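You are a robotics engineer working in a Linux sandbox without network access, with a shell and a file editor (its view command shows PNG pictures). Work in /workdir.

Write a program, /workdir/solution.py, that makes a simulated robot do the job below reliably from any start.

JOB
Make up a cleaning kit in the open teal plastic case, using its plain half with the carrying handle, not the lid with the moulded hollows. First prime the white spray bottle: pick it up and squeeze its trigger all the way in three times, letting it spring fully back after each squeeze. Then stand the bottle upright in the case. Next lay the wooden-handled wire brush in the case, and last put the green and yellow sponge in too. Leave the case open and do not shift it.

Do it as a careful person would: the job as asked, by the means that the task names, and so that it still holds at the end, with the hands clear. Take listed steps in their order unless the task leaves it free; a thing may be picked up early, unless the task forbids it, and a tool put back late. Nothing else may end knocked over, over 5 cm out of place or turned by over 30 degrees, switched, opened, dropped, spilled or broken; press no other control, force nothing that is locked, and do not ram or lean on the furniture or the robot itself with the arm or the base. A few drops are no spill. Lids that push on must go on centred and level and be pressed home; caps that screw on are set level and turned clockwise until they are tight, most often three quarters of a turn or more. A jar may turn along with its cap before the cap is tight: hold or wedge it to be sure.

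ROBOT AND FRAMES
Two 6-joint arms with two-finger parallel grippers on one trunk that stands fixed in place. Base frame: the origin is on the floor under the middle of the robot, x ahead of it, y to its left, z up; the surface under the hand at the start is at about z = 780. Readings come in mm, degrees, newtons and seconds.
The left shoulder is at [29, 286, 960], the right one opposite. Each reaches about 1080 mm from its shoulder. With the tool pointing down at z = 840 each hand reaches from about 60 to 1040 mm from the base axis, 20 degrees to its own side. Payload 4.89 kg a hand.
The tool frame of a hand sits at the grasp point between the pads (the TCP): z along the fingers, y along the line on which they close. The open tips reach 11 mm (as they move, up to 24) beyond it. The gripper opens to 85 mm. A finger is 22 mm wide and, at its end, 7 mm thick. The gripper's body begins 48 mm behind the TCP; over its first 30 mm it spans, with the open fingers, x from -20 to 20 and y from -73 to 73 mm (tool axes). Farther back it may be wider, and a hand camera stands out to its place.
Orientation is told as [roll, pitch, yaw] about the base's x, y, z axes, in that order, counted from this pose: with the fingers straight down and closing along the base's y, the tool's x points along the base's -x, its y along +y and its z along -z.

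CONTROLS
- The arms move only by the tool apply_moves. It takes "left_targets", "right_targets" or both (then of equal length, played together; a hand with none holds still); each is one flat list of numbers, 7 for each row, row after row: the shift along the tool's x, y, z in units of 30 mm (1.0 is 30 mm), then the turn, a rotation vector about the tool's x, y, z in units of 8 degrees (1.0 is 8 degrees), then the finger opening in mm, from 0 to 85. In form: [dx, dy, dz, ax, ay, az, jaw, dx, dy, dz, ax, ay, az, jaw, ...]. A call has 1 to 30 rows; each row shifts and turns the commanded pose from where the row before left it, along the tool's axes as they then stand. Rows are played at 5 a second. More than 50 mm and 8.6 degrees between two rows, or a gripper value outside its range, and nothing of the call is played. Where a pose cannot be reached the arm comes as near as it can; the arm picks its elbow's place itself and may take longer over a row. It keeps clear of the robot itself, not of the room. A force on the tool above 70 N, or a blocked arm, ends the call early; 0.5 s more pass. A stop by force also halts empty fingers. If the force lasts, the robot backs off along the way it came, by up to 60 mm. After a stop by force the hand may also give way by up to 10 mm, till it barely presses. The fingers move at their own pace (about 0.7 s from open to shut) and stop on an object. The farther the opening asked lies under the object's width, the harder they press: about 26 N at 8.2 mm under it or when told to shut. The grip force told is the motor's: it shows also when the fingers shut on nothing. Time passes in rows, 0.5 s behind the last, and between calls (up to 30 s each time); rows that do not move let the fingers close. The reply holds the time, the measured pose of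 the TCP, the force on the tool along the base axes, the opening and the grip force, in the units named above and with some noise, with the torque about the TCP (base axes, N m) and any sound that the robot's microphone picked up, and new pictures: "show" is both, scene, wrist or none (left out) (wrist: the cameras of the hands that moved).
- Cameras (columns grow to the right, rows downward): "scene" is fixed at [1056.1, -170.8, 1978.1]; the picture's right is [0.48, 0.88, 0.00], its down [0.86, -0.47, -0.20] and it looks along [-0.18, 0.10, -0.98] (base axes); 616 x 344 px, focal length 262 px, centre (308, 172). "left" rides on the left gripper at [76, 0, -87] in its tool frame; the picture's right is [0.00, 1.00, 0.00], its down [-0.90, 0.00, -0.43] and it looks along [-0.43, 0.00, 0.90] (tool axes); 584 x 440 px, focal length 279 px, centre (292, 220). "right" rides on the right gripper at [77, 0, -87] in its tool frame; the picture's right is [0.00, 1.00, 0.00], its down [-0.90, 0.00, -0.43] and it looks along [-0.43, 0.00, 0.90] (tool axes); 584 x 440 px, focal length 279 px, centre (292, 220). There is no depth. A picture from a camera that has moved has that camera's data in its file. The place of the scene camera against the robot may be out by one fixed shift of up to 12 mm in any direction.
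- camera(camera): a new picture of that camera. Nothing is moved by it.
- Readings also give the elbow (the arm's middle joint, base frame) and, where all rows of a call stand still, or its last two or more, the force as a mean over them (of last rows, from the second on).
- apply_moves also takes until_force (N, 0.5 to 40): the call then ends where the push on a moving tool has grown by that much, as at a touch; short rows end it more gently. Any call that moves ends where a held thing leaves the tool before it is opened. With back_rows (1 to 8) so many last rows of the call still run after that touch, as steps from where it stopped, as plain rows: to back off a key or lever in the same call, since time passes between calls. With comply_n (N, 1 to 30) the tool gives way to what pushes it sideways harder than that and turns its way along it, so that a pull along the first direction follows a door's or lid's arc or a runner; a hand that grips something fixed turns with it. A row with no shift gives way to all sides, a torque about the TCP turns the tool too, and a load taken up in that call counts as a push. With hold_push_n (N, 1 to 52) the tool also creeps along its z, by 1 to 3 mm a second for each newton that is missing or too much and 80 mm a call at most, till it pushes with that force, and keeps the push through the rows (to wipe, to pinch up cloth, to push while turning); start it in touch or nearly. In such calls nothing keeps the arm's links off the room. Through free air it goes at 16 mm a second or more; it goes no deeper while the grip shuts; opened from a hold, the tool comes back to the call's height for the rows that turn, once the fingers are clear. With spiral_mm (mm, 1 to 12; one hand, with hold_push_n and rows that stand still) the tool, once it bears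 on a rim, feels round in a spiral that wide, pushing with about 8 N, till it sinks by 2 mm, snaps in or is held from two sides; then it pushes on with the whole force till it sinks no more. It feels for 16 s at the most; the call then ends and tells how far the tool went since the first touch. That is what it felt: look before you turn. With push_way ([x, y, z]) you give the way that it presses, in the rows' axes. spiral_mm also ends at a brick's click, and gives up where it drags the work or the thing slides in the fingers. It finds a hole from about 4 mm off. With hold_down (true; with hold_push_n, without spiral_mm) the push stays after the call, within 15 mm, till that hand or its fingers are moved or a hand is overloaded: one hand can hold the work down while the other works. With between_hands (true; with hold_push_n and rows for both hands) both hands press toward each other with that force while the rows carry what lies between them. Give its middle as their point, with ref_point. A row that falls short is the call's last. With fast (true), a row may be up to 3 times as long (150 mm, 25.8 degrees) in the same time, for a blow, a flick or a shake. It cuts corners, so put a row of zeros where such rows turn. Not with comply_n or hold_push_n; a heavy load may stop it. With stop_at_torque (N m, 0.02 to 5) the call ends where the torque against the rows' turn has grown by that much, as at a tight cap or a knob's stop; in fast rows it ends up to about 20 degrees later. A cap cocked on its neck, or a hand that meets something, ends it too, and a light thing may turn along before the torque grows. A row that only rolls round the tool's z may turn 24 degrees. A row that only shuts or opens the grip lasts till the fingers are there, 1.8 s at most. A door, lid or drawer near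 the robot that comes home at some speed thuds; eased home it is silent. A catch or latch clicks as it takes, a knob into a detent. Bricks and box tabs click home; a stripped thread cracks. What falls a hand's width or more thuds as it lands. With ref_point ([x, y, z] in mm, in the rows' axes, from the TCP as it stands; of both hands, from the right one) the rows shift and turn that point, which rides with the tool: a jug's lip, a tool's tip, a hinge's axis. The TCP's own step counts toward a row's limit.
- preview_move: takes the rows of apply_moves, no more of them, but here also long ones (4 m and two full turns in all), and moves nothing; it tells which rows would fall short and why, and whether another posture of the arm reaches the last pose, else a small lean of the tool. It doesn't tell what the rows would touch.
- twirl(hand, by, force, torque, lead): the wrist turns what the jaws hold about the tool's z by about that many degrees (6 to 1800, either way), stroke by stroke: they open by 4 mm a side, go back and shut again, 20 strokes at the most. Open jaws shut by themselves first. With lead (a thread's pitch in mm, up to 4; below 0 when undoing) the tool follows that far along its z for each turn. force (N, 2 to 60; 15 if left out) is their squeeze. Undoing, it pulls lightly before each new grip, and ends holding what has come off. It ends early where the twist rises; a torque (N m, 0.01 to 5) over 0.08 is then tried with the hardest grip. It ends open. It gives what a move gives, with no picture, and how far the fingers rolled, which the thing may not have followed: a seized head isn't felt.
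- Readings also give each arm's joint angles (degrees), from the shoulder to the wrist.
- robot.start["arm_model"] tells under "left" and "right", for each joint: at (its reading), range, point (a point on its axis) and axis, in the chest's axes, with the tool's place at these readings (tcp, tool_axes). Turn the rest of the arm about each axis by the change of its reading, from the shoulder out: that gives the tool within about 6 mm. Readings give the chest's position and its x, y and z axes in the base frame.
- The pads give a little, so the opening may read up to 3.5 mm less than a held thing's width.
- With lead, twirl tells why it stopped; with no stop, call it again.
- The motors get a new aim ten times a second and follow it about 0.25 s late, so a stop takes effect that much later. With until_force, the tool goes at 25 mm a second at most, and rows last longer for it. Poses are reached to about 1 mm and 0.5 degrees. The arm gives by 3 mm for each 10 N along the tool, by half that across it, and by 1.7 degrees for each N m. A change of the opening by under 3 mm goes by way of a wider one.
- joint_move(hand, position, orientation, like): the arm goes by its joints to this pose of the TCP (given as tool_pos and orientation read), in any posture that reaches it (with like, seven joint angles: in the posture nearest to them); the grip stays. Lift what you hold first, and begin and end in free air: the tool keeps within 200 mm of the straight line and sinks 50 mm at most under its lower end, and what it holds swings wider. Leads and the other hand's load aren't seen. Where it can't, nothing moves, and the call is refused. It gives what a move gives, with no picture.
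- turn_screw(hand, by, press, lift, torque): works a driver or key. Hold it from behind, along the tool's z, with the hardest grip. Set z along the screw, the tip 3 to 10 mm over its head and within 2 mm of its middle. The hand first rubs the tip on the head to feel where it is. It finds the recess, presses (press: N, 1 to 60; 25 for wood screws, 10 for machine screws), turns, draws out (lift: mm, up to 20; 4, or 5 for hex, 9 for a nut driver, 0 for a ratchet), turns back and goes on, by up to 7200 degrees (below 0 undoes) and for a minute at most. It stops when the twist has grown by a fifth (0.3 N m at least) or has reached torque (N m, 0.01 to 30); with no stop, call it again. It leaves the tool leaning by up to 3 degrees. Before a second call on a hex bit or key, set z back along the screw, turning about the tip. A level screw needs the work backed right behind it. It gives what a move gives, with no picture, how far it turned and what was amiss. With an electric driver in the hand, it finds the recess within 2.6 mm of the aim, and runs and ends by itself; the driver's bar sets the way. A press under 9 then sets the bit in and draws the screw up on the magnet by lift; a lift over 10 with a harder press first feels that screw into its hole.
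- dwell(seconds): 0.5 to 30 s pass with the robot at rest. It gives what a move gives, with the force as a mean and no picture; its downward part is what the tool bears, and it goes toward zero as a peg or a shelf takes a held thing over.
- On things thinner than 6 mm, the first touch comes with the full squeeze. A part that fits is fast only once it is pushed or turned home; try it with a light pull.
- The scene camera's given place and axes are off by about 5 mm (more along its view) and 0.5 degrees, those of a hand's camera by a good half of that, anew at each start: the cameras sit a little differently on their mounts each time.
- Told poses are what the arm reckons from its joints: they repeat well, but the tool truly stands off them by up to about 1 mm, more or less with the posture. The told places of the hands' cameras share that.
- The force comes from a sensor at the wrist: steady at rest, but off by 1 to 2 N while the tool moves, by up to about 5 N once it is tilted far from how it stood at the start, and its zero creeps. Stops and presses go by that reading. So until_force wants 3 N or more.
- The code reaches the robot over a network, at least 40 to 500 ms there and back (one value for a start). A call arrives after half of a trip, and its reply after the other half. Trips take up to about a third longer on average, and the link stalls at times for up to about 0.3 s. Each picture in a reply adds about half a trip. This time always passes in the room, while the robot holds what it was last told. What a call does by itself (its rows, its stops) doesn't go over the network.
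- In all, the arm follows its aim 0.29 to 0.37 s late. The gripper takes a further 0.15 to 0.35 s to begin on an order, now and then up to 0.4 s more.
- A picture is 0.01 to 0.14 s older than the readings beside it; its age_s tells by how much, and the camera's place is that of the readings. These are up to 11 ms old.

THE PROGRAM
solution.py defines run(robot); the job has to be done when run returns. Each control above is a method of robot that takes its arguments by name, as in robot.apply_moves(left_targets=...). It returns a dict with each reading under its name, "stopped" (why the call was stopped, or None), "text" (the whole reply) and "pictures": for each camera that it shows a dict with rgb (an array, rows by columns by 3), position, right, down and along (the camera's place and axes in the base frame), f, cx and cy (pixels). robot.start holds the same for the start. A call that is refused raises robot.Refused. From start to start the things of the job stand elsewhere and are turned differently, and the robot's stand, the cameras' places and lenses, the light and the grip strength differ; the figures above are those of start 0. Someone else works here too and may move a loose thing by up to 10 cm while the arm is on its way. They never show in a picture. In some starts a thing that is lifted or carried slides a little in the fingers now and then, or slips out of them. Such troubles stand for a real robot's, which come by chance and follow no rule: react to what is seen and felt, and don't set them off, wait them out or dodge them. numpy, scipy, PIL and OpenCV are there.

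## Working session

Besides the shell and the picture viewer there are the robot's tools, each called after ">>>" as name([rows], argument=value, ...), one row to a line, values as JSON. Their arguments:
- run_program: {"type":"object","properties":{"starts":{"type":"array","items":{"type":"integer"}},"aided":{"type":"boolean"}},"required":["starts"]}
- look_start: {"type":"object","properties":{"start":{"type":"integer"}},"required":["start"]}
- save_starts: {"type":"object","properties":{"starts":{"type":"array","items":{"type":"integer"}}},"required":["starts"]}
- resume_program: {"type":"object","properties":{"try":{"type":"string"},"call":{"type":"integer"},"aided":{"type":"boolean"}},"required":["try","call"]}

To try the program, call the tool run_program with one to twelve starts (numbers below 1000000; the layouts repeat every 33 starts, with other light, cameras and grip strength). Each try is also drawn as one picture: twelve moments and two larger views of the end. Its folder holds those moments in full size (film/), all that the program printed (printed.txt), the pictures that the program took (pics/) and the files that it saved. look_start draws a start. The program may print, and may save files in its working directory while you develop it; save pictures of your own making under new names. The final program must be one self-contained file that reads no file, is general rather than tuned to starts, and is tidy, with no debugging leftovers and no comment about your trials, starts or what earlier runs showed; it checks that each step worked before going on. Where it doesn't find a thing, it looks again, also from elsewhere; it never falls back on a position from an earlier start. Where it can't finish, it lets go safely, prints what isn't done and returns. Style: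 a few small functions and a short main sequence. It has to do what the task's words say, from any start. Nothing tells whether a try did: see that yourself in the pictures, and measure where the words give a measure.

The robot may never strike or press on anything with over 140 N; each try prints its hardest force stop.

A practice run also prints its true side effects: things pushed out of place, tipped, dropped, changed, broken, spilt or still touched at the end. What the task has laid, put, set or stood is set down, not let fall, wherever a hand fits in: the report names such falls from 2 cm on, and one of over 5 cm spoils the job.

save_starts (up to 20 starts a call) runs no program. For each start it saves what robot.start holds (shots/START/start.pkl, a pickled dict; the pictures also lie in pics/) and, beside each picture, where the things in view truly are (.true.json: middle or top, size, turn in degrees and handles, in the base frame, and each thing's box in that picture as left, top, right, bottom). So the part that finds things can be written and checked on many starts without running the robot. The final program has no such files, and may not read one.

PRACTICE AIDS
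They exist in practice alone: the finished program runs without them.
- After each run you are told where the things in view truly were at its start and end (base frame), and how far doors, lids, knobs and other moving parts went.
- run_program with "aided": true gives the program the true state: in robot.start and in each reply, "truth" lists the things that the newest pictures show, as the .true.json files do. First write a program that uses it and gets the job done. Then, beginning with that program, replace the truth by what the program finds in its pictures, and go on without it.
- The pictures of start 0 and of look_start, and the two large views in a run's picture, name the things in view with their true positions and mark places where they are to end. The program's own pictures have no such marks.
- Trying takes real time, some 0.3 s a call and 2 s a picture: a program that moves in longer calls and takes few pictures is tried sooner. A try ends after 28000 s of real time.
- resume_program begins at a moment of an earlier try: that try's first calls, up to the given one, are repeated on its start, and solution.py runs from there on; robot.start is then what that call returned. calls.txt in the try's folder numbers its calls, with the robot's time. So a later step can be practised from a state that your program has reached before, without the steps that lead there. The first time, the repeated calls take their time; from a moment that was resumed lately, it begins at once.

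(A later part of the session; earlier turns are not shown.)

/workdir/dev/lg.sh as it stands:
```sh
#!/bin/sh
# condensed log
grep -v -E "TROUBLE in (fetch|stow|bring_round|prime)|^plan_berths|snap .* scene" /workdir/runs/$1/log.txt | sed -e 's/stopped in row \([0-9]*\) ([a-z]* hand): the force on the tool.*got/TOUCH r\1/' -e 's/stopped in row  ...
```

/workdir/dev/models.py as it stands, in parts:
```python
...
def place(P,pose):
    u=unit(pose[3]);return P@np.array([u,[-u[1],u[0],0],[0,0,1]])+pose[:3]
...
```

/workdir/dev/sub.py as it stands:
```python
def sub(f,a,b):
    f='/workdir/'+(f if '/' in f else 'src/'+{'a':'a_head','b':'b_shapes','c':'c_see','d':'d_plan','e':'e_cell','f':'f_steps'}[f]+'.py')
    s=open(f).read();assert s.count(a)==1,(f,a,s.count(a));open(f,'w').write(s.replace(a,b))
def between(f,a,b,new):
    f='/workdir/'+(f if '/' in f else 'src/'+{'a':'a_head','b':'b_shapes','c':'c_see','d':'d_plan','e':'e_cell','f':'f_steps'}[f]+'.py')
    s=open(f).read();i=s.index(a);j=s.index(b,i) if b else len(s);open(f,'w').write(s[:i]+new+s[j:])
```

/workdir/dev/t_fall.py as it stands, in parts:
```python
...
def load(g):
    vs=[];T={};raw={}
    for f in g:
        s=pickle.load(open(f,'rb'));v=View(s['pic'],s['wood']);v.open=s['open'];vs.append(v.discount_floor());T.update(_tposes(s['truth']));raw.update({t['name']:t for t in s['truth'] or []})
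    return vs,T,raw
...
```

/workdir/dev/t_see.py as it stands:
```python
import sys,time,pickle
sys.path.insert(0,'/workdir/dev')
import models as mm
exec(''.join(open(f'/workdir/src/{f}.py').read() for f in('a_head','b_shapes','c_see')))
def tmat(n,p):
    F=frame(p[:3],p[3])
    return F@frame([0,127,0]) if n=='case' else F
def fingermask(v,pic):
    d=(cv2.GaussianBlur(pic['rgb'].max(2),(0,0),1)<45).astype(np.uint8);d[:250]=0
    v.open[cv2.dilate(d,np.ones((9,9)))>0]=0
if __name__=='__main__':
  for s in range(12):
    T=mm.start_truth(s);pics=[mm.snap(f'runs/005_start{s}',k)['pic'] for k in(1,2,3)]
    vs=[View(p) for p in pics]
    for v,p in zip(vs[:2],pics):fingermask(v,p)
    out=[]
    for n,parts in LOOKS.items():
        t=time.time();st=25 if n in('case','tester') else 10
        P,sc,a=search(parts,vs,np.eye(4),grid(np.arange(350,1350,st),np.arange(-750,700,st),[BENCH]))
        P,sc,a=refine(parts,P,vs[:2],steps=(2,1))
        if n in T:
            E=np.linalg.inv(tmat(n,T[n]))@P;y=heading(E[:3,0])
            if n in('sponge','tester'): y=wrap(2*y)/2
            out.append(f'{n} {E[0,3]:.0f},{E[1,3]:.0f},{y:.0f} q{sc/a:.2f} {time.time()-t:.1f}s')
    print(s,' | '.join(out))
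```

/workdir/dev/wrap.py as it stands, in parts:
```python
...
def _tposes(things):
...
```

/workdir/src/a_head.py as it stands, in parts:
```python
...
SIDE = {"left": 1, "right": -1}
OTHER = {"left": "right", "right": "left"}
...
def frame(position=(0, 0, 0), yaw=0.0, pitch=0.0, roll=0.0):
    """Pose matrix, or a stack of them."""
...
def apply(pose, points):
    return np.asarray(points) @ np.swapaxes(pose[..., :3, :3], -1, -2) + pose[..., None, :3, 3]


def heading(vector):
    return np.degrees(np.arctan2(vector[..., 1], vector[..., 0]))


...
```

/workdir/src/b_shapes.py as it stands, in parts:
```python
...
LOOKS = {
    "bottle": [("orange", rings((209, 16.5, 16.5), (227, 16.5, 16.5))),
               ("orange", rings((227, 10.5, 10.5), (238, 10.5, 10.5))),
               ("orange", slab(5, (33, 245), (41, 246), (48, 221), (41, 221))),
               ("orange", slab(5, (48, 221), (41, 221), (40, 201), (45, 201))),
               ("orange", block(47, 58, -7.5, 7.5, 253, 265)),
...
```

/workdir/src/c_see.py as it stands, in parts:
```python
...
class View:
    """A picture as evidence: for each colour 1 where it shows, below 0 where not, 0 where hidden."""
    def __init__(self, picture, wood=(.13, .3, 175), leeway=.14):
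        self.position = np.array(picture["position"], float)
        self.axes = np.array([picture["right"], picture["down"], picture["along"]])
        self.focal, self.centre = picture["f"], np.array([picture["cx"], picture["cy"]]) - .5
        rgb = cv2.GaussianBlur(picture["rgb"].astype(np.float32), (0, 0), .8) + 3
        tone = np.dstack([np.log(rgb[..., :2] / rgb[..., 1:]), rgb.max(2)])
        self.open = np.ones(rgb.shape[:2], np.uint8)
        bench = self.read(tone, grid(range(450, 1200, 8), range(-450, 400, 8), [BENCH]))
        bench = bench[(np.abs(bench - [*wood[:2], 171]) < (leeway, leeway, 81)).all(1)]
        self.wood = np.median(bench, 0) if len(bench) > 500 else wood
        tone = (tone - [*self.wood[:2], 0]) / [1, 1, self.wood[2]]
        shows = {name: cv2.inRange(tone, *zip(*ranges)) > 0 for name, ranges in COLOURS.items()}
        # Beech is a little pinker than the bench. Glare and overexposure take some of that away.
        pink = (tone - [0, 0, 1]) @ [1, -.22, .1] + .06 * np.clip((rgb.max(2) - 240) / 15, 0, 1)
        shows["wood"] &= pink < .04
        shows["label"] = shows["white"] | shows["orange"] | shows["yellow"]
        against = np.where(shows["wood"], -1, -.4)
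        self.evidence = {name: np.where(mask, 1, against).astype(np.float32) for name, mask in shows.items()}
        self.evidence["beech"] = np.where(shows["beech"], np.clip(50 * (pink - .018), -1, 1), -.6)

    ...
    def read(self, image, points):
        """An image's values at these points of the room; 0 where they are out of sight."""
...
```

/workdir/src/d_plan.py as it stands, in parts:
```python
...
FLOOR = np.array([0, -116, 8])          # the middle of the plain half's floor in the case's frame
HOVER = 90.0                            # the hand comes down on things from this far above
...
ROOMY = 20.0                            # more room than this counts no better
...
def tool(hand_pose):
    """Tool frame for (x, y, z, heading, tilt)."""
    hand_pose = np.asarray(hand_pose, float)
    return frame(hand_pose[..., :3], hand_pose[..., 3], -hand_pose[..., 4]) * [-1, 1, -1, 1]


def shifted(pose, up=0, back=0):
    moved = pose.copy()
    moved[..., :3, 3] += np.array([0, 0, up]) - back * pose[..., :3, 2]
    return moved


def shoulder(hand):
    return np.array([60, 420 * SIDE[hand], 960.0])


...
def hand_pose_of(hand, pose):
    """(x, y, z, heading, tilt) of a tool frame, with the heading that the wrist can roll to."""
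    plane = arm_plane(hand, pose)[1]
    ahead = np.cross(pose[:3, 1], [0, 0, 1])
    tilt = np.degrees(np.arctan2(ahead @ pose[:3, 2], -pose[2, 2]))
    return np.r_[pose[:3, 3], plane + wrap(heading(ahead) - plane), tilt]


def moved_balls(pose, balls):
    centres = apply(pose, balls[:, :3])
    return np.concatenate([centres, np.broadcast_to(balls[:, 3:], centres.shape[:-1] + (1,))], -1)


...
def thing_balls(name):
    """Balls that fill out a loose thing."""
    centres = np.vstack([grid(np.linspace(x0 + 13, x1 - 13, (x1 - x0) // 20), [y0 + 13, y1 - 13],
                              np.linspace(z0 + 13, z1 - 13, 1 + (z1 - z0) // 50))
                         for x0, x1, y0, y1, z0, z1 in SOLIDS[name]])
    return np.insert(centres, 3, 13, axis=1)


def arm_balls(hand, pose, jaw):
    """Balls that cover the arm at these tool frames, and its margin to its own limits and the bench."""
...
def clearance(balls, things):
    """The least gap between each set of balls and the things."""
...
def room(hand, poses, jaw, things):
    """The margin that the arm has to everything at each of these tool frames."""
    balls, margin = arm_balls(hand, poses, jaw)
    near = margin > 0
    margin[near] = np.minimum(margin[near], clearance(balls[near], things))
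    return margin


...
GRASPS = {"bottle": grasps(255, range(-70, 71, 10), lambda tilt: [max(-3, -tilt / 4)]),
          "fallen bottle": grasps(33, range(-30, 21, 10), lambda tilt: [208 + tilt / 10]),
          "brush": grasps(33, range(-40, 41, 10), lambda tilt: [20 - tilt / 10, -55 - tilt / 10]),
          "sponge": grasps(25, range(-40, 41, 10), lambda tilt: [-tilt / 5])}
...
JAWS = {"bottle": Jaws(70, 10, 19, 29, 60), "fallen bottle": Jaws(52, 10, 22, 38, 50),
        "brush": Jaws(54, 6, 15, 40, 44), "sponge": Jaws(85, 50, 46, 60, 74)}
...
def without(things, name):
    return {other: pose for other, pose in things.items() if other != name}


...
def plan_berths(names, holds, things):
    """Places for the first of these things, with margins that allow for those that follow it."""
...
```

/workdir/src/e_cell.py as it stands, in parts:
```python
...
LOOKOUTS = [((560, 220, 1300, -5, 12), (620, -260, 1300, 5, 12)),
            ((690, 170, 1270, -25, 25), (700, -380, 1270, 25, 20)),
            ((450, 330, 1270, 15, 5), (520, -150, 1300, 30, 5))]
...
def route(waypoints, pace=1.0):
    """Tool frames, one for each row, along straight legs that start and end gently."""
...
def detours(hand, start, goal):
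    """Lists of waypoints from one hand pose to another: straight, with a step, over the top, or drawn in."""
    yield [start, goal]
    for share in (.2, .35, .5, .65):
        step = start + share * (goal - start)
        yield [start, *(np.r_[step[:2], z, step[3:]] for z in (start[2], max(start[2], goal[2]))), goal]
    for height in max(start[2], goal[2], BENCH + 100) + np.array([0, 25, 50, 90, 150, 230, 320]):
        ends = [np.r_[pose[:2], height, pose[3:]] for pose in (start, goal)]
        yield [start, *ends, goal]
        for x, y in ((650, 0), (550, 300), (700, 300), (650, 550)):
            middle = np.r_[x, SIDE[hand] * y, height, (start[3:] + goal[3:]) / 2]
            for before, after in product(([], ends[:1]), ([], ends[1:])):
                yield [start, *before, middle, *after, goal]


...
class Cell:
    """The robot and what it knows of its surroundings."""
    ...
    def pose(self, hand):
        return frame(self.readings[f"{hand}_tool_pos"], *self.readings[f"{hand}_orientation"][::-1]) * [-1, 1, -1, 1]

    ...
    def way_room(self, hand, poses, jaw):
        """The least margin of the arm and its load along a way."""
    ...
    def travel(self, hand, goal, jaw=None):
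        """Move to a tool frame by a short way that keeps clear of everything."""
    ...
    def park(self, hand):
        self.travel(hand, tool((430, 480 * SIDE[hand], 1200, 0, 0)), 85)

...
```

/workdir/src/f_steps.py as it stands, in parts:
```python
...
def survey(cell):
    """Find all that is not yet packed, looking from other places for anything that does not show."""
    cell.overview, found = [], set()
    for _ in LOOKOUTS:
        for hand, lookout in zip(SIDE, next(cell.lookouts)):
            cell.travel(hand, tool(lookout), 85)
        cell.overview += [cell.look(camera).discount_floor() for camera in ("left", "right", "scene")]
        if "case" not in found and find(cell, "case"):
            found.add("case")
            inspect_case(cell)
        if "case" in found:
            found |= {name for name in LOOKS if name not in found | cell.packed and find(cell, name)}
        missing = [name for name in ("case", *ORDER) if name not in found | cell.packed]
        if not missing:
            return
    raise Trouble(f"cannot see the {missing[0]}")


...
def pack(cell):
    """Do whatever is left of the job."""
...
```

```bash
cd /workdir/dev; python3 - <<'E'
from sub import *
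sub('c','''        self.evidence["beech"] = np.where(shows["beech"], np.clip(50 * (pink - .018), -1, 1), -.6)''','''        self.evidence["beech"] = np.where(shows["beech"], np.clip(50 * (pink - .018), -1, 1), -.6)''')
sub('f','''        for hand, lookout in zip(SIDE, next(cell.lookouts)):
            cell.travel(hand, tool(lookout), 85)
''','''        lookout = dict(zip(SIDE, next(cell.lookouts)))
        for hand in sorted(SIDE, key=lambda hand: SIDE[hand] * cell.pose(hand)[1, 3]):      # the inner one first
            cell.travel(hand, tool(lookout[hand]), 85)
''')
E
cat ../runs/013_start49/printed.txt; ./lg.sh 013_start49 | grep -v "snap" | awk '/^stow bottle/{p=1} p' | head -130 | cut -c1-150
```

```text
Setback: the fingers met something on the way down to the brush.
Setback: no room to get the brush into the case.
Setback: no clear way for the right arm.
Setback: no clear way for the right arm.
Setback: no room to get the brush into the case.
Setback: no clear way for the right arm.
Setback: no clear way for the right arm.
Setback: no room to get the brush into the case.
Setback: the brush is no longer between the fingers.
Setback: the brush is no longer between the fingers.
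Setback: no clear way for the right arm.
Setback: no clear way for the right arm.
Not finished: 3 of 3 squeezes made; not packed: brush, sponge.
stow bottle
 margin 4.1 cpu 5.5
 #44 t121.7 r n30 [717,-189,1138,-56,5] F[0.0,0.4,-7.5] w85.2/24.0 g39.0 
 #45 t128.1 r n28 [790,-266,1138,-143,5] F[-0.6,-0.4,-8.5] w85.2/24.0 g38.6 
set_down right
 #46 t129.2 r n2 [790,-266,1138,-143,5] F[-0.7,-0.4,-8.4] w85.2/24.0 g38.6 
 #47 t134.4 r n17g [790,-266,1047,-143,5] F[-0.7,-0.6,-5.6] w85.2/24.0 g39.5 TOUCH r15
 #48 t135.9 r n1 [790,-266,1047,-143,5] F[-0.9,-0.3,-0.1] w85.2/60.8 g0.1 
 #49 t137.8 r n6 [789,-266,1138,-142,6] F[-0.6,-0.3,-0.7] w85.2/60.8 g0.2 
 TRUTH spray bottle [ 655 -118 966.] -> [ 789 -267 923.] yaw 37.0 tilt 0
 fit bottle q0.94 a7924 at [ 793 -263 788.] -142 moved [-3 -0 0.] 0.9 ERR [-2.3 -0.3 0 ] yaw 1.3 pitch -0.0 tt 0
fetch brush
 margin 8.7 cpu 2.1
take_hold right brush 0
 #51 t141.3 l n2 [430,480,1200,0,0] F[0.5,-0.3,0.1] w85.2/60.8 g0.1 
 #52 t148.1 r n30 [606,257,931,-3,10] F[0.1,0.3,0.1] w85.2/53.5 g0.1 
 #53 t150.4 r n8 [578,328,903,16,10] F[0.9,-0.2,0.3] w85.2/53.5 g0.0 
 fit brush q0.90 a10354 at [633 345 780.] 16 moved [1 1.9 0 ] 0.0 ERR [-1.5 -0.4 -0 ] yaw 0.1 pitch -0.0 tt 0
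 #55 t151.8 r n2 [579,330,903,16,10] F[0.7,0.0,0.3] w85.2/53.5 g0.0 
 #56 t156.1 r n14g [579,329,834,16,10] F[0.9,0.3,2.1] w85.2/53.5 g0.3 TOUCH r12
 #57 t157.4 r n4g [579,329,834,16,10] F[0.3,0.4,2.9] w85.2/53.5 g0.1 TOUCH r3
TROUBLE in take_hold the fingers met something on the way down to the brush
let_go
 #58 t158.7 r n1 [579,329,834,16,10] F[0.5,0.1,0.2] w85.2/73.5 g0.0 
 #59 t161.1 r n8 [579,330,924,16,10] F[0.7,0.4,-0.2] w85.2/73.5 g0.1 
survey
 #60 t165.2 l n17 [690,169,1270,-25,25] F[-0.1,-0.8,0.5] w85.2/73.5 g0.0 
 #61 t172.0 r n30 [697,-379,1274,25,20] F[1.3,0.7,0.1] w85.2/85.2 g0.0 
 TRUTH wire brush [634 346 800.] -> [598 302 800.] yaw 22.0 tilt 1
 fit case q0.84 a85211 at [ 770 -391 780.] 127 moved [0 0 0.] 0.0 ERR [0.7 1.8 0 ] yaw 0.5 pitch -0.0 tt 0
 #65 t175.8 r n7 [782,-330,1170,7,8] F[0.2,0.5,0.5] w85.2/85.2 g0.0 
 fit case q0.87 a72670 at [ 771 -393 780.] 127 moved [-2 0 0.] -0.0 ERR [-1.3 1.8 0 ] yaw 0.5 pitch -0.0 tt 0
 fit bottle q0.77 a7175 at [ 791 -265 788.] -142 moved [3 0 0.] -0.4 ERR [ 0.7 -0.2 0 ] yaw 0.9 pitch -0.0 tt 0
 fit brush q0.24 a3799 at [1212 -657 780.] -137 moved [ 1 -1 0.] 0.0 ERR [ 210.3 -1118.8 0 ] yaw -158.7 pitch -0.0 tt 1
 fit sponge q0.90 a3521 at [692 166 780.] 35 moved [-0 1 0.] 2.5 ERR [-3.4 -2.8 -0 ] yaw -0.1 pitch -0.0 tt None
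 fit tester q0.56 a30090 at [888 329 780.] 45 moved [-2 0 0.] -0.4 
fetch brush
 margin 8.7 cpu 1.6
bring_round brush
let_go
survey
 #67 t184.4 l n12 [450,330,1270,15,5] F[0.6,-0.5,-0.1] w85.2/85.2 g0.0 
 #68 t188.0 r n14 [519,-150,1300,30,5] F[0.5,-0.6,0.0] w85.2/85.2 g0.0 
 fit case q0.86 a70441 at [ 769 -390 780.] 127 moved [-1 -2 0.] -0.0 ERR [1.6 1.4 0 ] yaw 0.3 pitch -0.0 tt 0
 #72 t193.4 r n14 [782,-331,1169,7,8] F[0.3,0.1,0.0] w85.2/85.2 g0.1 
 fit case q0.87 a73378 at [ 771 -393 780.] 128 moved [-3.1 0 0 ] 0.2 ERR [-1.5 1.4 0 ] yaw 0.5 pitch -0.0 tt 0
 fit bottle q0.77 a7154 at [ 791 -265 788.] -142 moved [3 0 0.] -0.4 ERR [ 0.7 -0.2 0 ] yaw 0.9 pitch -0.0 tt 0
 fit brush q0.76 a3431 at [596 299 780.] 22 moved [-0 -0 0.] -0.4 ERR [-2.9 -2.3 -0 ] yaw 0.1 pitch -0.0 tt 1
 fit sponge q0.89 a2876 at [690 169 780.] 36 moved [0 1 0.] 0.0 ERR [-3.2 0.6 0 ] yaw 0.6 pitch -0.0 tt None
 fit tester q0.50 a14582 at [885 334 780.] 46 moved [-1 -1 0.] -0.0 
fetch brush
 margin 8.7 cpu 2.0
take_hold right brush 0
 #74 t199.8 l n7 [430,480,1200,0,0] F[1.1,0.4,0.4] w85.2/85.2 g0.0 
 #75 t205.9 r n27 [546,278,904,22,0] F[0.1,-0.4,0.0] w85.2/54.5 g0.0 
 fit brush q0.89 a10180 at [597 300 780.] 22 moved [1 1 0.] -0.0 ERR [-1.9 -1.3 -0 ] yaw 0.1 pitch -0.0 tt 1
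 #77 t207.3 r n2 [546,280,904,22,0] F[0.1,-0.5,-0.4] w85.2/54.5 g0.0 
 #78 t212.2 r n14g [545,279,813,22,0] F[0.0,-0.2,0.2] w85.2/54.5 g0.0 
 #79 t213.7 r n1 [546,280,813,22,0] F[-0.3,-1.1,0.2] w85.2/20.5 g38.5 
 #80 t215.3 r n4 [545,280,863,22,0] F[-0.2,-0.2,-1.7] w85.2/20.5 g39.1 
stow brush
 margin 8.7 cpu 1.9
let_go
put_aside right
set_down right
 #81 t219.0 r n2 [545,280,863,22,0] F[0.0,-0.4,-1.6] w85.2/20.5 g38.9 
 #82 t222.4 r n11g [545,279,813,22,0] F[-0.6,-0.1,-1.4] w85.2/20.5 g38.9 TOUCH r10
 #83 t223.8 r n1 [545,279,813,22,0] F[0.0,-0.5,-0.3] w85.2/44.5 g0.1 
 #84 t225.8 r n6 [545,280,903,22,0] F[0.1,-0.5,-0.3] w85.2/44.5 g0.1 
 fit brush q0.90 a10126 at [598 300 780.] 23 moved [ 2 -1 0.] 0.4 ERR [-1.2 -0.2 0 ] yaw 0.5 pitch -0.0 tt 1
survey
 #86 t229.1 l n12 [560,220,1300,-5,12] F[-0.1,0.1,0.1] w85.2/44.5 g0.0 
 #87 t235.9 r n30 [597,-82,1300,11,8] F[0.1,0.4,-0.1] w85.2/85.2 g0.0 
 #88 t237.9 r n6 [620,-260,1301,5,12] F[0.3,0.9,0.2] w85.2/85.2 g0.1 
 fit case q0.83 a84952 at [ 770 -390 780.] 127 moved [1.1 1 0 ] -0.2 ERR [1.6 1.1 0 ] yaw 0.4 pitch -0.0 tt 0
 #92 t242.2 r n9 [782,-329,1170,7,8] F[0.1,0.2,0.1] w85.2/85.2 g0.0 
 fit case q0.87 a72614 at [ 771 -394 780.] 127 moved [-4 1.1 0 ] 0.0 ERR [-2.4 2.1 0 ] yaw 0.4 pitch -0.0 tt 0
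 fit bottle q0.77 a7204 at [ 791 -265 788.] -142 moved [3 0 0.] -0.4 ERR [ 0.7 -0.3 0 ] yaw 0.9 pitch -0.0 tt 0
 fit brush q0.72 a3596 at [597 297 780.] 23 moved [2 0 0.] 0.4 ERR [-3.6 -2.3 -0 ] yaw 1.0 pitch -0.0 tt 1
 fit sponge q0.92 a3814 at [690 167 780.] -144 moved [ 0 -1 0.] 1.3 ERR [-4.1 -0.4 0 ] yaw 1.0 pitch -0.0 tt None
 fit tester q0.54 a19910 at [887 332 780.] 46 moved [-1 0 0.] 0.4 
fetch brush
 margin 8.7 cpu 1.4
take_hold right brush 0
 #94 t248.6 l n12 [430,480,1199,0,0] F[0.7,0.3,0.4] w85.2/85.2 g0.1 
 #95 t254.8 r n27 [543,274,902,23,0] F[0.1,-0.4,0.1] w85.2/54.5 g0.0 
 fit brush q0.90 a9998 at [598 300 780.] 23 moved [2.1 2 0 ] -0.4 ERR [-1.6 -0.3 -0 ] yaw 0.6 pitch -0.0 tt 1
 #97 t256.1 r n2 [547,279,904,23,0] F[-0.5,-0.4,-0.4] w85.2/54.5 g0.1 
 #98 t261.1 r n14g [548,280,813,23,0] F[-0.2,-0.5,-0.2] w85.2/54.5 g0.0 
 #99 t262.6 r n1 [548,280,813,23,0] F[-0.1,-0.6,-0.1] w85.2/20.5 g39.5 
 #100 t264.2 r n4 [547,279,863,23,0] F[-0.1,-0.2,-1.8] w85.2/20.5 g38.6 
stow brush
 margin 8.7 cpu 1.5
let_go
put_aside right
set_down right
 #101 t267.3 r n2 [547,279,863,23,0] F[-0.2,-0.6,-2.0] w85.2/20.5 g38.7 
 #102 t270.7 r n11g [548,279,812,23,0] F[-0.3,-0.3,-1.8] w85.2/20.5 g38.7 TOUCH r10
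 #103 t272.3 r n1 [548,279,812,23,0] F[0.1,-0.3,-0.3] w85.2/44.0 g0.0 
 #104 t274.2 r n6 [547,280,903,23,0] F[0.2,-0.8,-1.0] w85.2/44.0 g0.1 
 fit brush q0.89 a10364 at [597 299 780.] 23 moved [-1 -1 0.] -0.0 ERR [-1.7 -0.2 0 ] yaw 0.7 pitch -0.0 tt 1
survey
 #106 t278.6 l n17 [689,170,1270,-25,25] F[-0.2,-0.7,0.6] w85.2/44.0 g0.0 
 #107 t285.8 r n29 [700,-380,1270,25,20] F[1.2,0.8,0.3] w85.2/84.8 g0.0 
 fit case q0.83 a85220 at [ 770 -392 780.] 127 moved [-0.8 0 0 ] -0.6 ERR [0 1.3 0 ] yaw -0.0 pitch -0.0 tt 0
 #111 t290.0 r n6 [784,-331,1170,7,8] F[-0.2,-0.3,0.3] w85.2/84.8 g0.2 
 fit case q0.86 a72769 at [ 772 -393 780.] 127 moved [-2.1 -0 0 ] 0.4 ERR [-2.1 1.3 0 ] yaw 0.4 pitch -0.0 tt 0
 fit bottle q0.77 a7237 at [ 791 -265 788.] -142 moved [ 3 -0 0.] -0.0 ERR [ 0.7 -0.3 0 ] yaw 1.3 pitch -0.0 tt 0
 fit brush q0.35 a2430 at [1232 -645 780.] 30 moved [-0 -3 0.] -1.3 ERR [ 232.3 -1113.6 0 ] yaw 7.7 pitch -0.0 tt 1
 fit sponge q0.91 a3588 at [691 165 780.] -145 moved [ 1 -1 0.] 1.3 ERR [-4.5 -2.6 0 ] yaw 0.1 pitch -0.0 tt None
 fit tester q0.56 a29979 at [887 330 780.] 45 moved [-2 1 0.] -0.4 
fetch brush
 margin 8.7 cpu 1.6
bring_round brush
let_go
survey
 #113 t298.8 l n12 [450,331,1270,15,5] F[-0.1,-0.4,-0.3] w85.2/84.8 g0.1 
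 #114 t302.3 r n14 [520,-150,1300,30,5] F[0.5,-0.2,-0.7] w85.2/84.8 g0.1 
 fit case q0.85 a70717 at [ 769 -390 780.] 127 moved [-1 -2 0.] 0.0 ERR [1.6 1.4 0 ] yaw 0.3 pitch -0.0 tt 0
 #118 t307.7 r n14 [782,-331,1170,7,8] F[0.0,0.1,0.0] w85.2/84.8 g0.1 
 fit case q0.87 a72551 at [ 771 -393 780.] 128 moved [-3.1 0 0 ] 0.2 ERR [-1.5 1.4 0 ] yaw 0.5 pitch -0.0 tt 0
 fit bottle q0.77 a7189 at [ 791 -265 788.] -143 moved [3 0 0.] -0.9 ERR [ 0.7 -0.2 0 ] yaw 0.5 pitch -0.0 tt 0
 fit brush q0.74 a3411 at [600 298 780.] 23 moved [1 1 0.] 0.0 ERR [-0.1 -2.1 -0 ] yaw 0.6 pitch -0.0 tt 1
 fit sponge q0.89 a2855 at [691 168 780.] -144 moved [ 1 -0 0.] 0.0 ERR [-2.7 0 0 ] yaw 1.2 pitch -0.0 tt None
 fit tester q0.50 a14677 at [884 334 780.] -134 moved [-1 1 0.] -0.4 
fetch brush
 margin 8.7 cpu 1.9
take_hold right brush 0
 #120 t313.3 l n7 [430,479,1200,0,0] F[0.6,0.1,0.0] w85.2/84.8 g0.0 
 #121 t319.4 r n27 [549,277,905,22,0] F[0.2,-0.7,-0.5] w85.2/54.0 g0.0 
```

View /workdir/runs/013_start49/film.png

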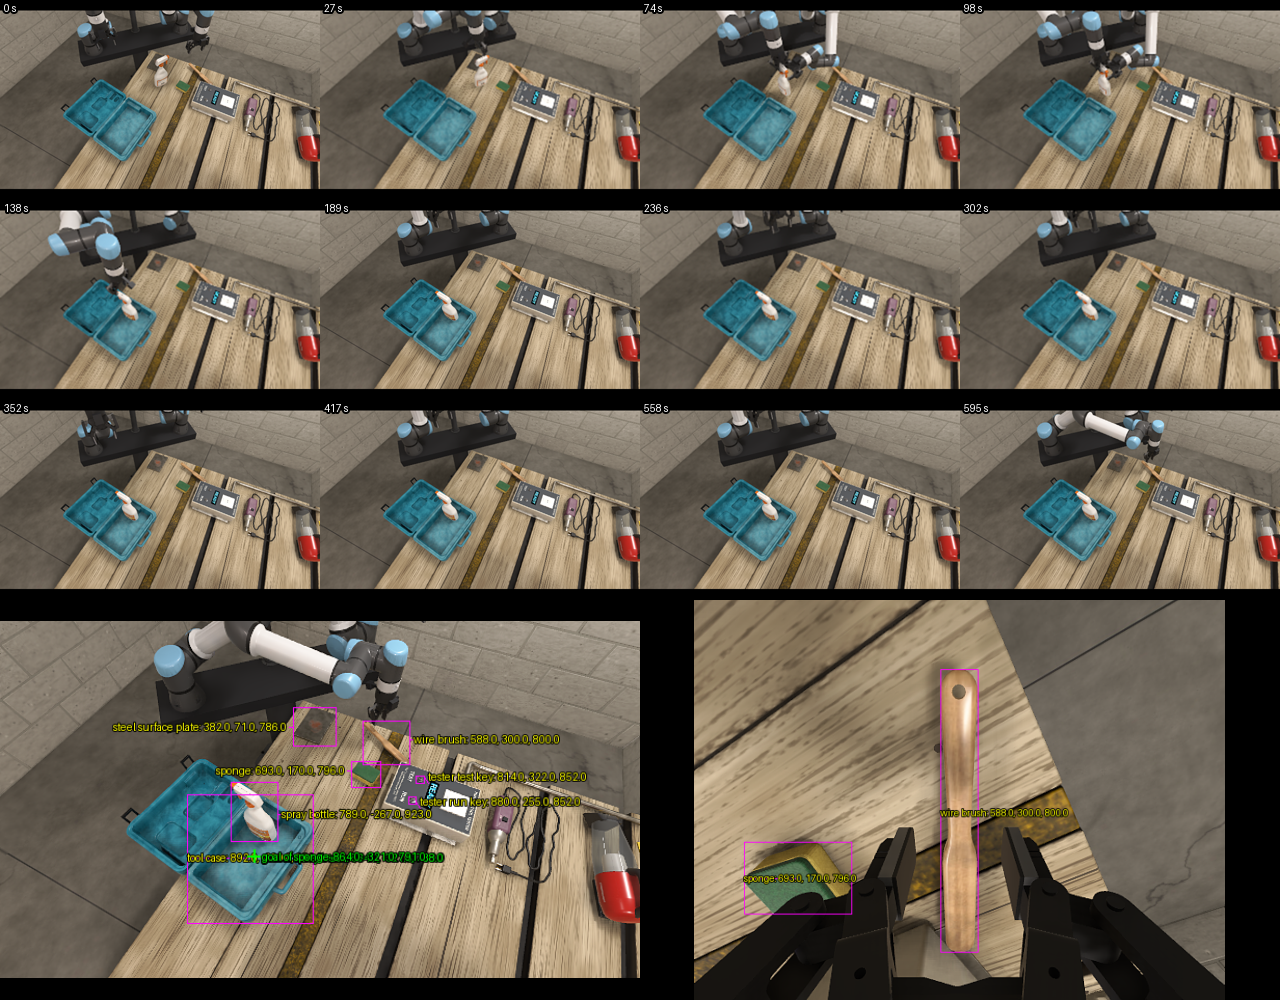

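```bash
cd /workdir/dev; cat t_plan.py | head -70; cat > t_49.py <<'E'
from t_fall import *
s=pickle.load(open(sorted(glob.glob('/workdir/runs/013_start49/snap*right*'))[-1],'rb'))
fs=sorted(glob.glob('/workdir/runs/013_start49/snap*'))
s=pickle.load(open([f for f in fs if 'right' in f][-1],'rb'))
things=s['things'];print({k:(v[:3,3].round(),heading(v[:3,0]).round()) for k,v in things.items()})
c=Cell.__new__(Cell);c.things=dict(things);P={'left':tool((430,480,1200,0,0)),'right':tool((547,279,863,23,0))}
c.pose=lambda h:P[h];c.width=lambda h:85 if h=='left' else 20.5
hold=GRASPS['brush'][np.abs(things['brush']@GRASPS['brush']-shifted(P['right'],-50))[:,:3].reshape(-1,12).__mul__(np.tile([100,100,100,1],3)).sum(1).argmin()]
del c.things['brush'];c.loads={'right':('brush',hold)}
places,m=plan_berths(['brush','sponge'],hold[None],c.things);pl=places[m.argmax()];goal=shifted(pl@hold,HOVER)
st,en=hand_pose_of('right',P['right']),hand_pose_of('right',goal);print(st.round(),en.round(),m.max(),c.way_room('right',tool([st]),20),c.way_room('right',tool([en]),20))
res=[]
for way in detours('right',st,en):
    R=route(way,.6);res.append((c.way_room('right',R,20),way))
for mg,way in sorted(res,key=lambda r:-r[0])[:4]:
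    R=route(way,.6);k=np.argmin([c.way_room('right',p[None],20) for p in R]);b,lim=arm_balls('right',R[k][None],20)
    print(round(mg,1),np.round(way).astype(int).tolist(),'worst',hand_pose_of('right',R[k]).round(),'lim',lim.round(),{n:(clearance(b,{n:p}).round()[0],clearance(moved_balls(R[k]@np.linalg.inv(hold),thing_balls('brush')),{n:p}).round()) for n,p in c.things.items()})
E
python3 t_49.py
```

```text
from t_see import *
exec(open('/workdir/src/d_plan.py').read())
def things_of(s):
    T=mm.start_truth(s);th={n:tmat(n,p) for n,p in T.items()}
    th['tester']=frame(T['sponge'][:3]+[200,164,0],45)
    return th
def rel(th,P):
    E=np.linalg.inv(th['case'])@P;return int(E[0,3]),int(E[1,3]),int(round(heading(E[:3,0])))
if __name__=='__main__':
  for s in map(int,sys.argv[1:]) if sys.argv[1:] else range(33):
    th=things_of(s);out=[];t=time.time()
    for k,n in enumerate(ORDER):
        G=GRASPS[n]
        if n=='bottle':G=G[G[:,0,2]>-.01]
        pl,m=plan_berths(ORDER[k:],G,th)
        i,j=np.unravel_index(m.argmax(),m.shape);hp=hand_pose_of('right',pl[i]@G[j])
        direct=np.minimum(m.max(0),working_room('right',n,th[n][None],G,th,JAWS[n].take)[0]).max()
        anyp=max(working_room(h,n,th[n]@frame(yaw=np.array(SKEWS[n])),GRASPS[n],th,JAWS[n].take).max() for h in SIDE)
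        out.append(f'{n[:2]} {m.max():.0f} {rel(th,pl[i])} az{hp[3]:.0f} t{hp[4]:.0f} dir{direct:.0f} any{anyp:.0f}');th[n]=pl[i]
    print(s,' | '.join(out),f'{time.time()-t:.0f}s',flush=True)
{'case': (array([ 771., -393.,  780.]), np.float64(127.0)), 'sponge': (array([691., 169., 780.]), np.float64(35.0)), 'tester': (array([883., 334., 780.]), np.float64(-135.0)), 'bottle': (array([ 793., -263.,  788.]), np.float64(-142.0)), 'brush': (array([587., 299., 780.]), np.float64(16.0))}
[547. 279. 863.  23.   0.] [ 937. -351.  911.  119.    0.] 8.691030305825436 14.73913496688428 9.370076956025258
-16.0 [[547, 279, 863, 23, 0], [547, 279, 961, 23, 0], [650, -550, 961, 71, 0], [937, -351, 961, 119, 0], [937, -351, 911, 119, 0]] worst [ 763. -471.  961.   90.    0.] lim [20.] {'case': (np.float64(20.0), np.float64(20.0)), 'sponge': (np.float64(20.0), np.float64(20.0)), 'tester': (np.float64(20.0), np.float64(20.0)), 'bottle': (np.float64(20.0), np.float64(-16.0))}
-16.8 [[547, 279, 863, 23, 0], [547, 279, 1001, 23, 0], [937, -351, 1001, 119, 0], [937, -351, 911, 119, 0]] worst [ 824. -168. 1001.   92.    0.] lim [20.] {'case': (np.float64(20.0), np.float64(20.0)), 'sponge': (np.float64(20.0), np.float64(20.0)), 'tester': (np.float64(20.0), np.float64(20.0)), 'bottle': (np.float64(18.0), np.float64(-17.0))}
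-19.5 [[547, 279, 863, 23, 0], [650, -550, 961, 71, 0], [937, -351, 961, 119, 0], [937, -351, 911, 119, 0]] worst [554. 224. 869.  26.   0.] lim [20.] {'case': (np.float64(20.0), np.float64(20.0)), 'sponge': (np.float64(20.0), np.float64(20.0)), 'tester': (np.float64(20.0), np.float64(-20.0)), 'bottle': (np.float64(20.0), np.float64(20.0))}
-22.0 [[547, 279, 863, 23, 0], [550, -300, 961, 71, 0], [937, -351, 961, 119, 0], [937, -351, 911, 119, 0]] worst [ 743. -325.  961.   95.    0.] lim [20.] {'case': (np.float64(20.0), np.float64(20.0)), 'sponge': (np.float64(20.0), np.float64(20.0)), 'tester': (np.float64(20.0), np.float64(20.0)), 'bottle': (np.float64(-22.0), np.float64(-15.0))}
```

```bash
cd /workdir/dev; python3 - <<'E'
from sub import *
sub('e','''        for x, y in ((650, 0), (550, 300), (700, 300), (650, 550)):
''','''        for x, y in product((550, 700, 850, 950), (-150, 0, 150, 300, 550)):
''')
E
cat > t_mock.py <<'E'
# whole job without physics: planning only
from t_fall import *
import json
def layout(s):
    T={}
    for c in('left','right','scene'):T.update(_tposes(json.load(open(f'/workdir/shots/{s}/pics/000_{c}.true.json'))['things']))
    th={n:p[0] for n,p in T.items()};th['tester']=frame(th['sponge'][:3,3]+[200,164,0],45);return th
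class Mock(Cell):
    def __init__(s,n,jit=0):
        st=pickle.load(open(f'/workdir/shots/{n}/start.pkl','rb'));s.readings=dict(st);s.P={h:Cell.pose(s,h) for h in SIDE}
        s.jaw={h:85. for h in SIDE};s.things=layout(n);s.loads={};s.looks=dict(LOOKS);s.lookouts=cycle(LOOKOUTS);s.packed,s.dropped,s.squeezes=set(),set(),0
        s.overview=[View(p) for p in st['pictures'].values()];s.log=[];s.rows=0
    def pose(s,h):return s.P[h]
    def width(s,h):return max(s.jaw[h],{'bottle':24,'brush':22,'sponge':52}[s.loads[h][0]]) if h in s.loads else s.jaw[h]
    def look(s,c):return None
    def play(s,h,poses,jaws,**k):
        s.jaw[h]=np.broadcast_to(jaws,len(poses))[-1];s.P[h]=poses[-1];s.rows+=len(poses);return True
    def feel(s,h,goal,slack):
        s.P[h]=shifted(goal,15) if slack==22 else goal;return 0
    def travel(s,h,goal,jaw=None):
        t=time.time();f=s.follow
        def rec(hand,poses,j=None):
            m=s.way_room(h,poses,max(s.width(h),jaw or 0));e=s.way_room(h,poses[[0,-1]],max(s.width(h),jaw or 0))
            top=poses[:,2,3].max()-poses[[0,-1],2,3].min()
            if m<3 or time.time()-t>2 or (h in s.loads and top>130):s.log.append(f"{h[0]}{s.loads[h][0][:2] if h in s.loads else ''}:m{m:.0f}/e{e:.0f},up{top:.0f},{time.time()-t:.0f}s")
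            f(hand,poses,j)
        s.follow=rec
        try:Cell.travel(s,h,goal,jaw)
        finally:del s.follow
def measure(*a):pass
def straighten(*a):pass
def squeeze(c):c.squeezes+=1
def inspect_case(c):
    middle = apply(c.things["case"], [FLOOR])[0];bearing = heading(middle - shoulder("right"));away = frame(yaw=bearing)[:2, 0]
    poses = tool([(*(middle[:2] - gap * away), 1170, bearing, gap / 10) for gap in range(80, 481, 40)])
    c.travel("right", poses[np.argmax(room("right", poses, 85, c.things) >= ROOMY)], 85)
def survey(c):
    lookout = dict(zip(SIDE, next(c.lookouts)))
    for hand in sorted(SIDE, key=lambda hand: SIDE[hand] * c.pose(hand)[1, 3]):c.travel(hand, tool(lookout[hand]), 85)
    inspect_case(c)
def take_hold(cell, hand, name, hold, skew=0):
    cell.park(OTHER[hand]);cell.travel(hand, shifted(cell.things[name] @ frame(yaw=skew) @ hold, HOVER), JAWS[name].take)
    cell.P[hand]=cell.things[name] @ frame(yaw=skew) @ hold;cell.jaw[hand]=JAWS[name].grip
    cell.log.append(f'{hand[0].upper()}{name[:2]}'+(f'~{skew}' if skew else '')+f"({room(hand,cell.P[hand][None],JAWS[name].take,without(cell.things,name))[0]:.0f})")
_sd=set_down
def set_down(cell,hand,place):
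    name,hold=cell.loads[hand];cell.log.append(f"v({min(room(hand,(place@hold)[None],JAWS[name].release,cell.things)[0],clearance(moved_balls(place,thing_balls(name)),cell.things)):.0f})");_sd(cell,hand,place)
def sim(c,tag):
    t=time.time()
    try:pack(c);r='ok'
    except Trouble as e:r='FAIL '+str(e)
    print(tag,r,f'{time.time()-t:.0f}s',*c.log,flush=True)
if __name__=='__main__':
    for n in map(int,sys.argv[1:]):sim(Mock(n),n)
E
(python3 t_mock.py $(seq 0 16) > /tmp/a.txt 2>&1 &  python3 t_mock.py $(seq 17 32) > /tmp/b.txt 2>&1; wait); cat /tmp/a.txt /tmp/b.txt
```

```text
Traceback (most recent call last):
  File "/workdir/dev/t_mock.py", line 54, in <module>
    for n in map(int,sys.argv[1:]):sim(Mock(n),n)
                                       ~~~~^^^
  File "/workdir/dev/t_mock.py", line 11, in __init__
    s.jaw={h:85. for h in SIDE};s.things=layout(n);s.loads={};s.looks=dict(LOOKS);s.lookouts=cycle(LOOKOUTS);s.packed,s.dropped,s.squeezes=set(),set(),0
                                         ~~~~~~^^^
  File "/workdir/dev/t_mock.py", line 6, in layout
    for c in('left','right','scene'):T.update(_tposes(json.load(open(f'/workdir/shots/{s}/pics/000_{c}.true.json'))['things']))
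                                              ^^^^^^^
NameError: name '_tposes' is not defined
Traceback (most recent call last):
  File "/workdir/dev/t_mock.py", line 54, in <module>
    for n in map(int,sys.argv[1:]):sim(Mock(n),n)
                                       ~~~~^^^
  File "/workdir/dev/t_mock.py", line 11, in __init__
    s.jaw={h:85. for h in SIDE};s.things=layout(n);s.loads={};s.looks=dict(LOOKS);s.lookouts=cycle(LOOKOUTS);s.packed,s.dropped,s.squeezes=set(),set(),0
                                         ~~~~~~^^^
  File "/workdir/dev/t_mock.py", line 6, in layout
    for c in('left','right','scene'):T.update(_tposes(json.load(open(f'/workdir/shots/{s}/pics/000_{c}.true.json'))['things']))
                                              ^^^^^^^
NameError: name '_tposes' is not defined
```

```bash
cd /workdir/dev; sed -i 's/^import json$/import json\nfrom t_fall import _tposes/' t_mock.py; python3 - <<'E'
s=open('t_mock.py').read()
# run everything in one namespace so the stand-ins take effect
s=s.replace("from t_fall import *\nimport json\nfrom t_fall import _tposes\n","import json\nexec(open('/workdir/dev/t_fall.py').read().split(\"if __name__\")[0])\n")
open('t_mock.py','w').write(s)
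E
(timeout 570 python3 t_mock.py $(seq 0 16) > /tmp/a.txt 2>&1 &  timeout 570 python3 t_mock.py $(seq 17 32) > /tmp/b.txt 2>&1; wait); cat /tmp/a.txt /tmp/b.txt
```

```text
0 ok 14s Rbo(20) v(18) Rbr(20) v(9) Rsp(20) v(6)
1 ok 19s Rbo(20) v(11) Lbr(20) v(20) Rbr(20) v(11) Rsp(20) v(9)
2 ok 17s Lbo~-30(20) v(20) Rbo(20) v(13) Rbr(20) v(8) Rsp(20) v(7)
3 FAIL no clear way for the right arm 19s Rbo(20) v(15) Rbr(9)
4 ok 11s Rbo(20) v(9) Lbr(20) v(20) Rbr(20) v(6) Rsp(4) v(4)
5 ok 12s Rbo(20) v(20) Rbo(20) v(17) Rbr(20) v(9) Rsp(20) v(9)
6 ok 19s Rbo(20) v(17) Lbr(20) v(20) Rbr(20) v(12) Rsp(20) v(9)
7 ok 14s Rbo~-10(20) v(20) Rbo(20) v(17) Rbr(20) v(9) Rsp(20) v(9)
8 ok 13s Lbo(20) v(20) Rbo(20) v(20) Rbr(20) v(12) Rsp(20) v(9)
9 ok 15s Lbo~20(20) v(20) Rbo(20) v(20) Rbr(20) v(11) Rsp(20) v(9)
10 ok 13s Rbo(20) v(13) Rbr(20) v(12) Rsp(20) v(6)
11 ok 12s Rbo(20) v(10) Rbr(20) v(9) Rsp(20) v(7)
12 ok 14s Rbo(20) v(20) Rbr(20) v(10) Rsp(20) v(7)
13 ok 16s Rbo(20) v(17) Rbr(20) v(12) Rsp(20) v(9)
14 ok 11s Rbo(20) v(14) Rbr(20) v(6) Rsp(20) v(9)
15 ok 19s Lbo(20) v(20) Rbo(20) v(11) Rbr(20) v(12) Rsp(20) v(9)
16 ok 16s Rbo(20) v(20) Rbr(20) v(11) Rsp(20) v(9)
17 ok 18s Lbo~20(20) v(20) Rbo(20) v(18) Rbr(20) rbr:m14/e14,up278,1s v(9) Rsp(5) v(6)
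18 ok 19s Lbo~20(20) v(20) Rbo(20) v(13) Rbr(20) v(12) Rsp(20) v(9)
19 FAIL no clear way for the right arm 7s Lbo(20) v(20) Rbo(20)
20 ok 19s Lbo(20) v(20) Rbo(20) v(8) Lbr(20) v(20) Rbr(20) v(12) Rsp(7) v(9)
21 ok 14s Rbo~20(20) v(20) Rbo(20) v(20) Rbr(10) v(7) r:m-4/e-4,up16,0s Rsp(20) v(6)
22 ok 17s Lbo~-10(20) v(20) Rbo(20) v(20) Rbr(20) v(12) Rsp(20) v(9)
23 ok 18s Lbo(19) v(20) Rbo(20) v(17) Rbr(20) rbr:m10/e10,up278,1s v(9) Rsp(20) rsp:m20/e20,up278,1s v(7)
24 ok 11s Lbo(20) v(20) Rbo(20) v(14) Rbr(12) v(7) Rsp(20) v(9)
25 ok 15s Lbo~-10(20) v(20) Rbo(20) v(13) Rbr(20) v(12) r:m1/e1,up16,0s Rsp(20) v(9)
26 ok 8s Rbo(20) v(14) Rbr(20) v(9) Rsp(20) v(9)
27 ok 15s Lbo(20) v(20) Rbo(20) v(20) Rbr(20) v(12) Rsp(20) v(9)
28 ok 15s Rbo(20) v(20) Lbr(20) v(20) Rbr(20) v(12) Rsp(20) v(9)
29 ok 11s Rbo(20) v(13) Rbr(20) v(9) Rsp(20) v(6)
30 ok 15s Lbo~-10(20) v(20) Rbo(20) v(17) Rbr(20) v(6) Rsp(20) v(9)
31 ok 15s Rbo(20) v(17) Rbr(20) v(9) Rsp(20) v(9)
32 ok 19s Rbo(20) v(11) Lbr(20) v(20) Rbr(20) v(11) Rsp(20) v(9)
```

```bash
cd /workdir/dev; cat > t_dbg.py <<'E'
exec(open('t_mock.py').read().split("if __name__=='__main__':\n    for n")[0])
_t=Mock.travel
def tr(c,h,goal,jaw=None):
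    try:_t(c,h,goal,jaw)
    except Trouble:
        st,en=hand_pose_of(h,c.pose(h)),hand_pose_of(h,goal);w=c.width(h)
        print({k:(v[:3,3].round().tolist(),int(heading(v[:3,0]))) for k,v in c.things.items()});print(h,st.round(),en.round(),c.way_room(h,tool([st]),w),c.way_room(h,tool([en]),w),c.loads.keys())
        res=[(c.way_room(h,route(way,.6),w),way) for way in detours(h,st,en)]
        for mg,way in sorted(res,key=lambda r:-r[0])[:3]:
            R=route(way,.6);k=np.argmin([c.way_room(h,p[None],w) for p in R]);b,lim=arm_balls(h,R[k][None],w);n,hold=c.loads.get(h,('sponge',np.eye(4)))
            print(round(mg,1),np.round(way).astype(int).tolist(),'worst',hand_pose_of(h,R[k]).round(),'lim',lim.round(),{m:(int(clearance(b,{m:p})[0]),int(clearance(moved_balls(R[k]@np.linalg.inv(hold),thing_balls(n)),{m:p}))) for m,p in c.things.items()})
        raise
Mock.travel=tr
for n in map(int,sys.argv[1:]):sim(Mock(n),n)
E
python3 t_dbg.py 3 & python3 t_dbg.py 19 > /tmp/b.txt; wait; cat /tmp/b.txt
```

```text
{'sponge': ([764.0, 99.0, 780.0], 35), 'case': ([796.0, -301.0, 780.0], 68), 'tester': ([964.0, 263.0, 780.0], 45), 'bottle': ([898.0, -278.0, 788.0], 53)}
right [691.   4. 863. 136. -20.] [ 927. -385.  911. -112.  -20.] -5.53566831801038 9.588040273843788 dict_keys(['right'])
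-14.6 [[691, 4, 863, 136, -20], [691, 4, 1141, 136, -20], [550, 0, 1141, 12, -20], [927, -385, 1141, -112, -20], [927, -385, 911, -112, -20]] worst [ 927. -385. 1141. -112.  -20.] lim [-15.] {'sponge': (20, 20), 'case': (20, 20), 'tester': (20, 20), 'bottle': (20, 20)}
-14.6 [[691, 4, 863, 136, -20], [691, 4, 1141, 136, -20], [550, -150, 1141, 12, -20], [927, -385, 1141, -112, -20], [927, -385, 911, -112, -20]] worst [ 927. -385. 1141. -112.  -20.] lim [-15.] {'sponge': (20, 20), 'case': (20, 20), 'tester': (20, 20), 'bottle': (20, 20)}
-14.6 [[691, 4, 863, 136, -20], [691, 4, 1141, 136, -20], [550, -300, 1141, 12, -20], [927, -385, 1141, -112, -20], [927, -385, 911, -112, -20]] worst [ 927. -385. 1141. -112.  -20.] lim [-15.] {'sponge': (20, 20), 'case': (20, 20), 'tester': (20, 20), 'bottle': (20, 20)}
3 FAIL no clear way for the right arm 19s Rbo(20) v(15) Rbr(9)
{'brush': ([611.0, 168.0, 780.0], -55), 'sponge': ([799.0, 134.0, 780.0], 35), 'case': ([1091.0, -235.0, 780.0], -18), 'tester': ([999.0, 298.0, 780.0], 45)}
right [ 639.  -77. 1085.  -80.   70.] [ 647. -121. 1085.   20.   70.] 19.772290987574976 20.0 dict_keys(['right'])
-7.5 [[639, -77, 1085, -80, 70], [550, -300, 1085, -30, 70], [647, -121, 1085, 20, 70]] worst [ 601. -172. 1085.  -59.   70.] lim [-7.] {'brush': (20, 20), 'sponge': (20, 20), 'case': (20, 20), 'tester': (20, 20)}
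-7.5 [[639, -77, 1085, -80, 70], [550, -300, 1085, -30, 70], [647, -121, 1085, 20, 70], [647, -121, 1085, 20, 70]] worst [ 601. -172. 1085.  -59.   70.] lim [-7.] {'brush': (20, 20), 'sponge': (20, 20), 'case': (20, 20), 'tester': (20, 20)}
-7.5 [[639, -77, 1085, -80, 70], [639, -77, 1085, -80, 70], [550, -300, 1085, -30, 70], [647, -121, 1085, 20, 70]] worst [ 601. -172. 1085.  -59.   70.] lim [-7.] {'brush': (20, 20), 'sponge': (20, 20), 'case': (20, 20), 'tester': (20, 20)}
19 FAIL no clear way for the right arm 9s Lbo(20) v(20) Rbo(20)
```

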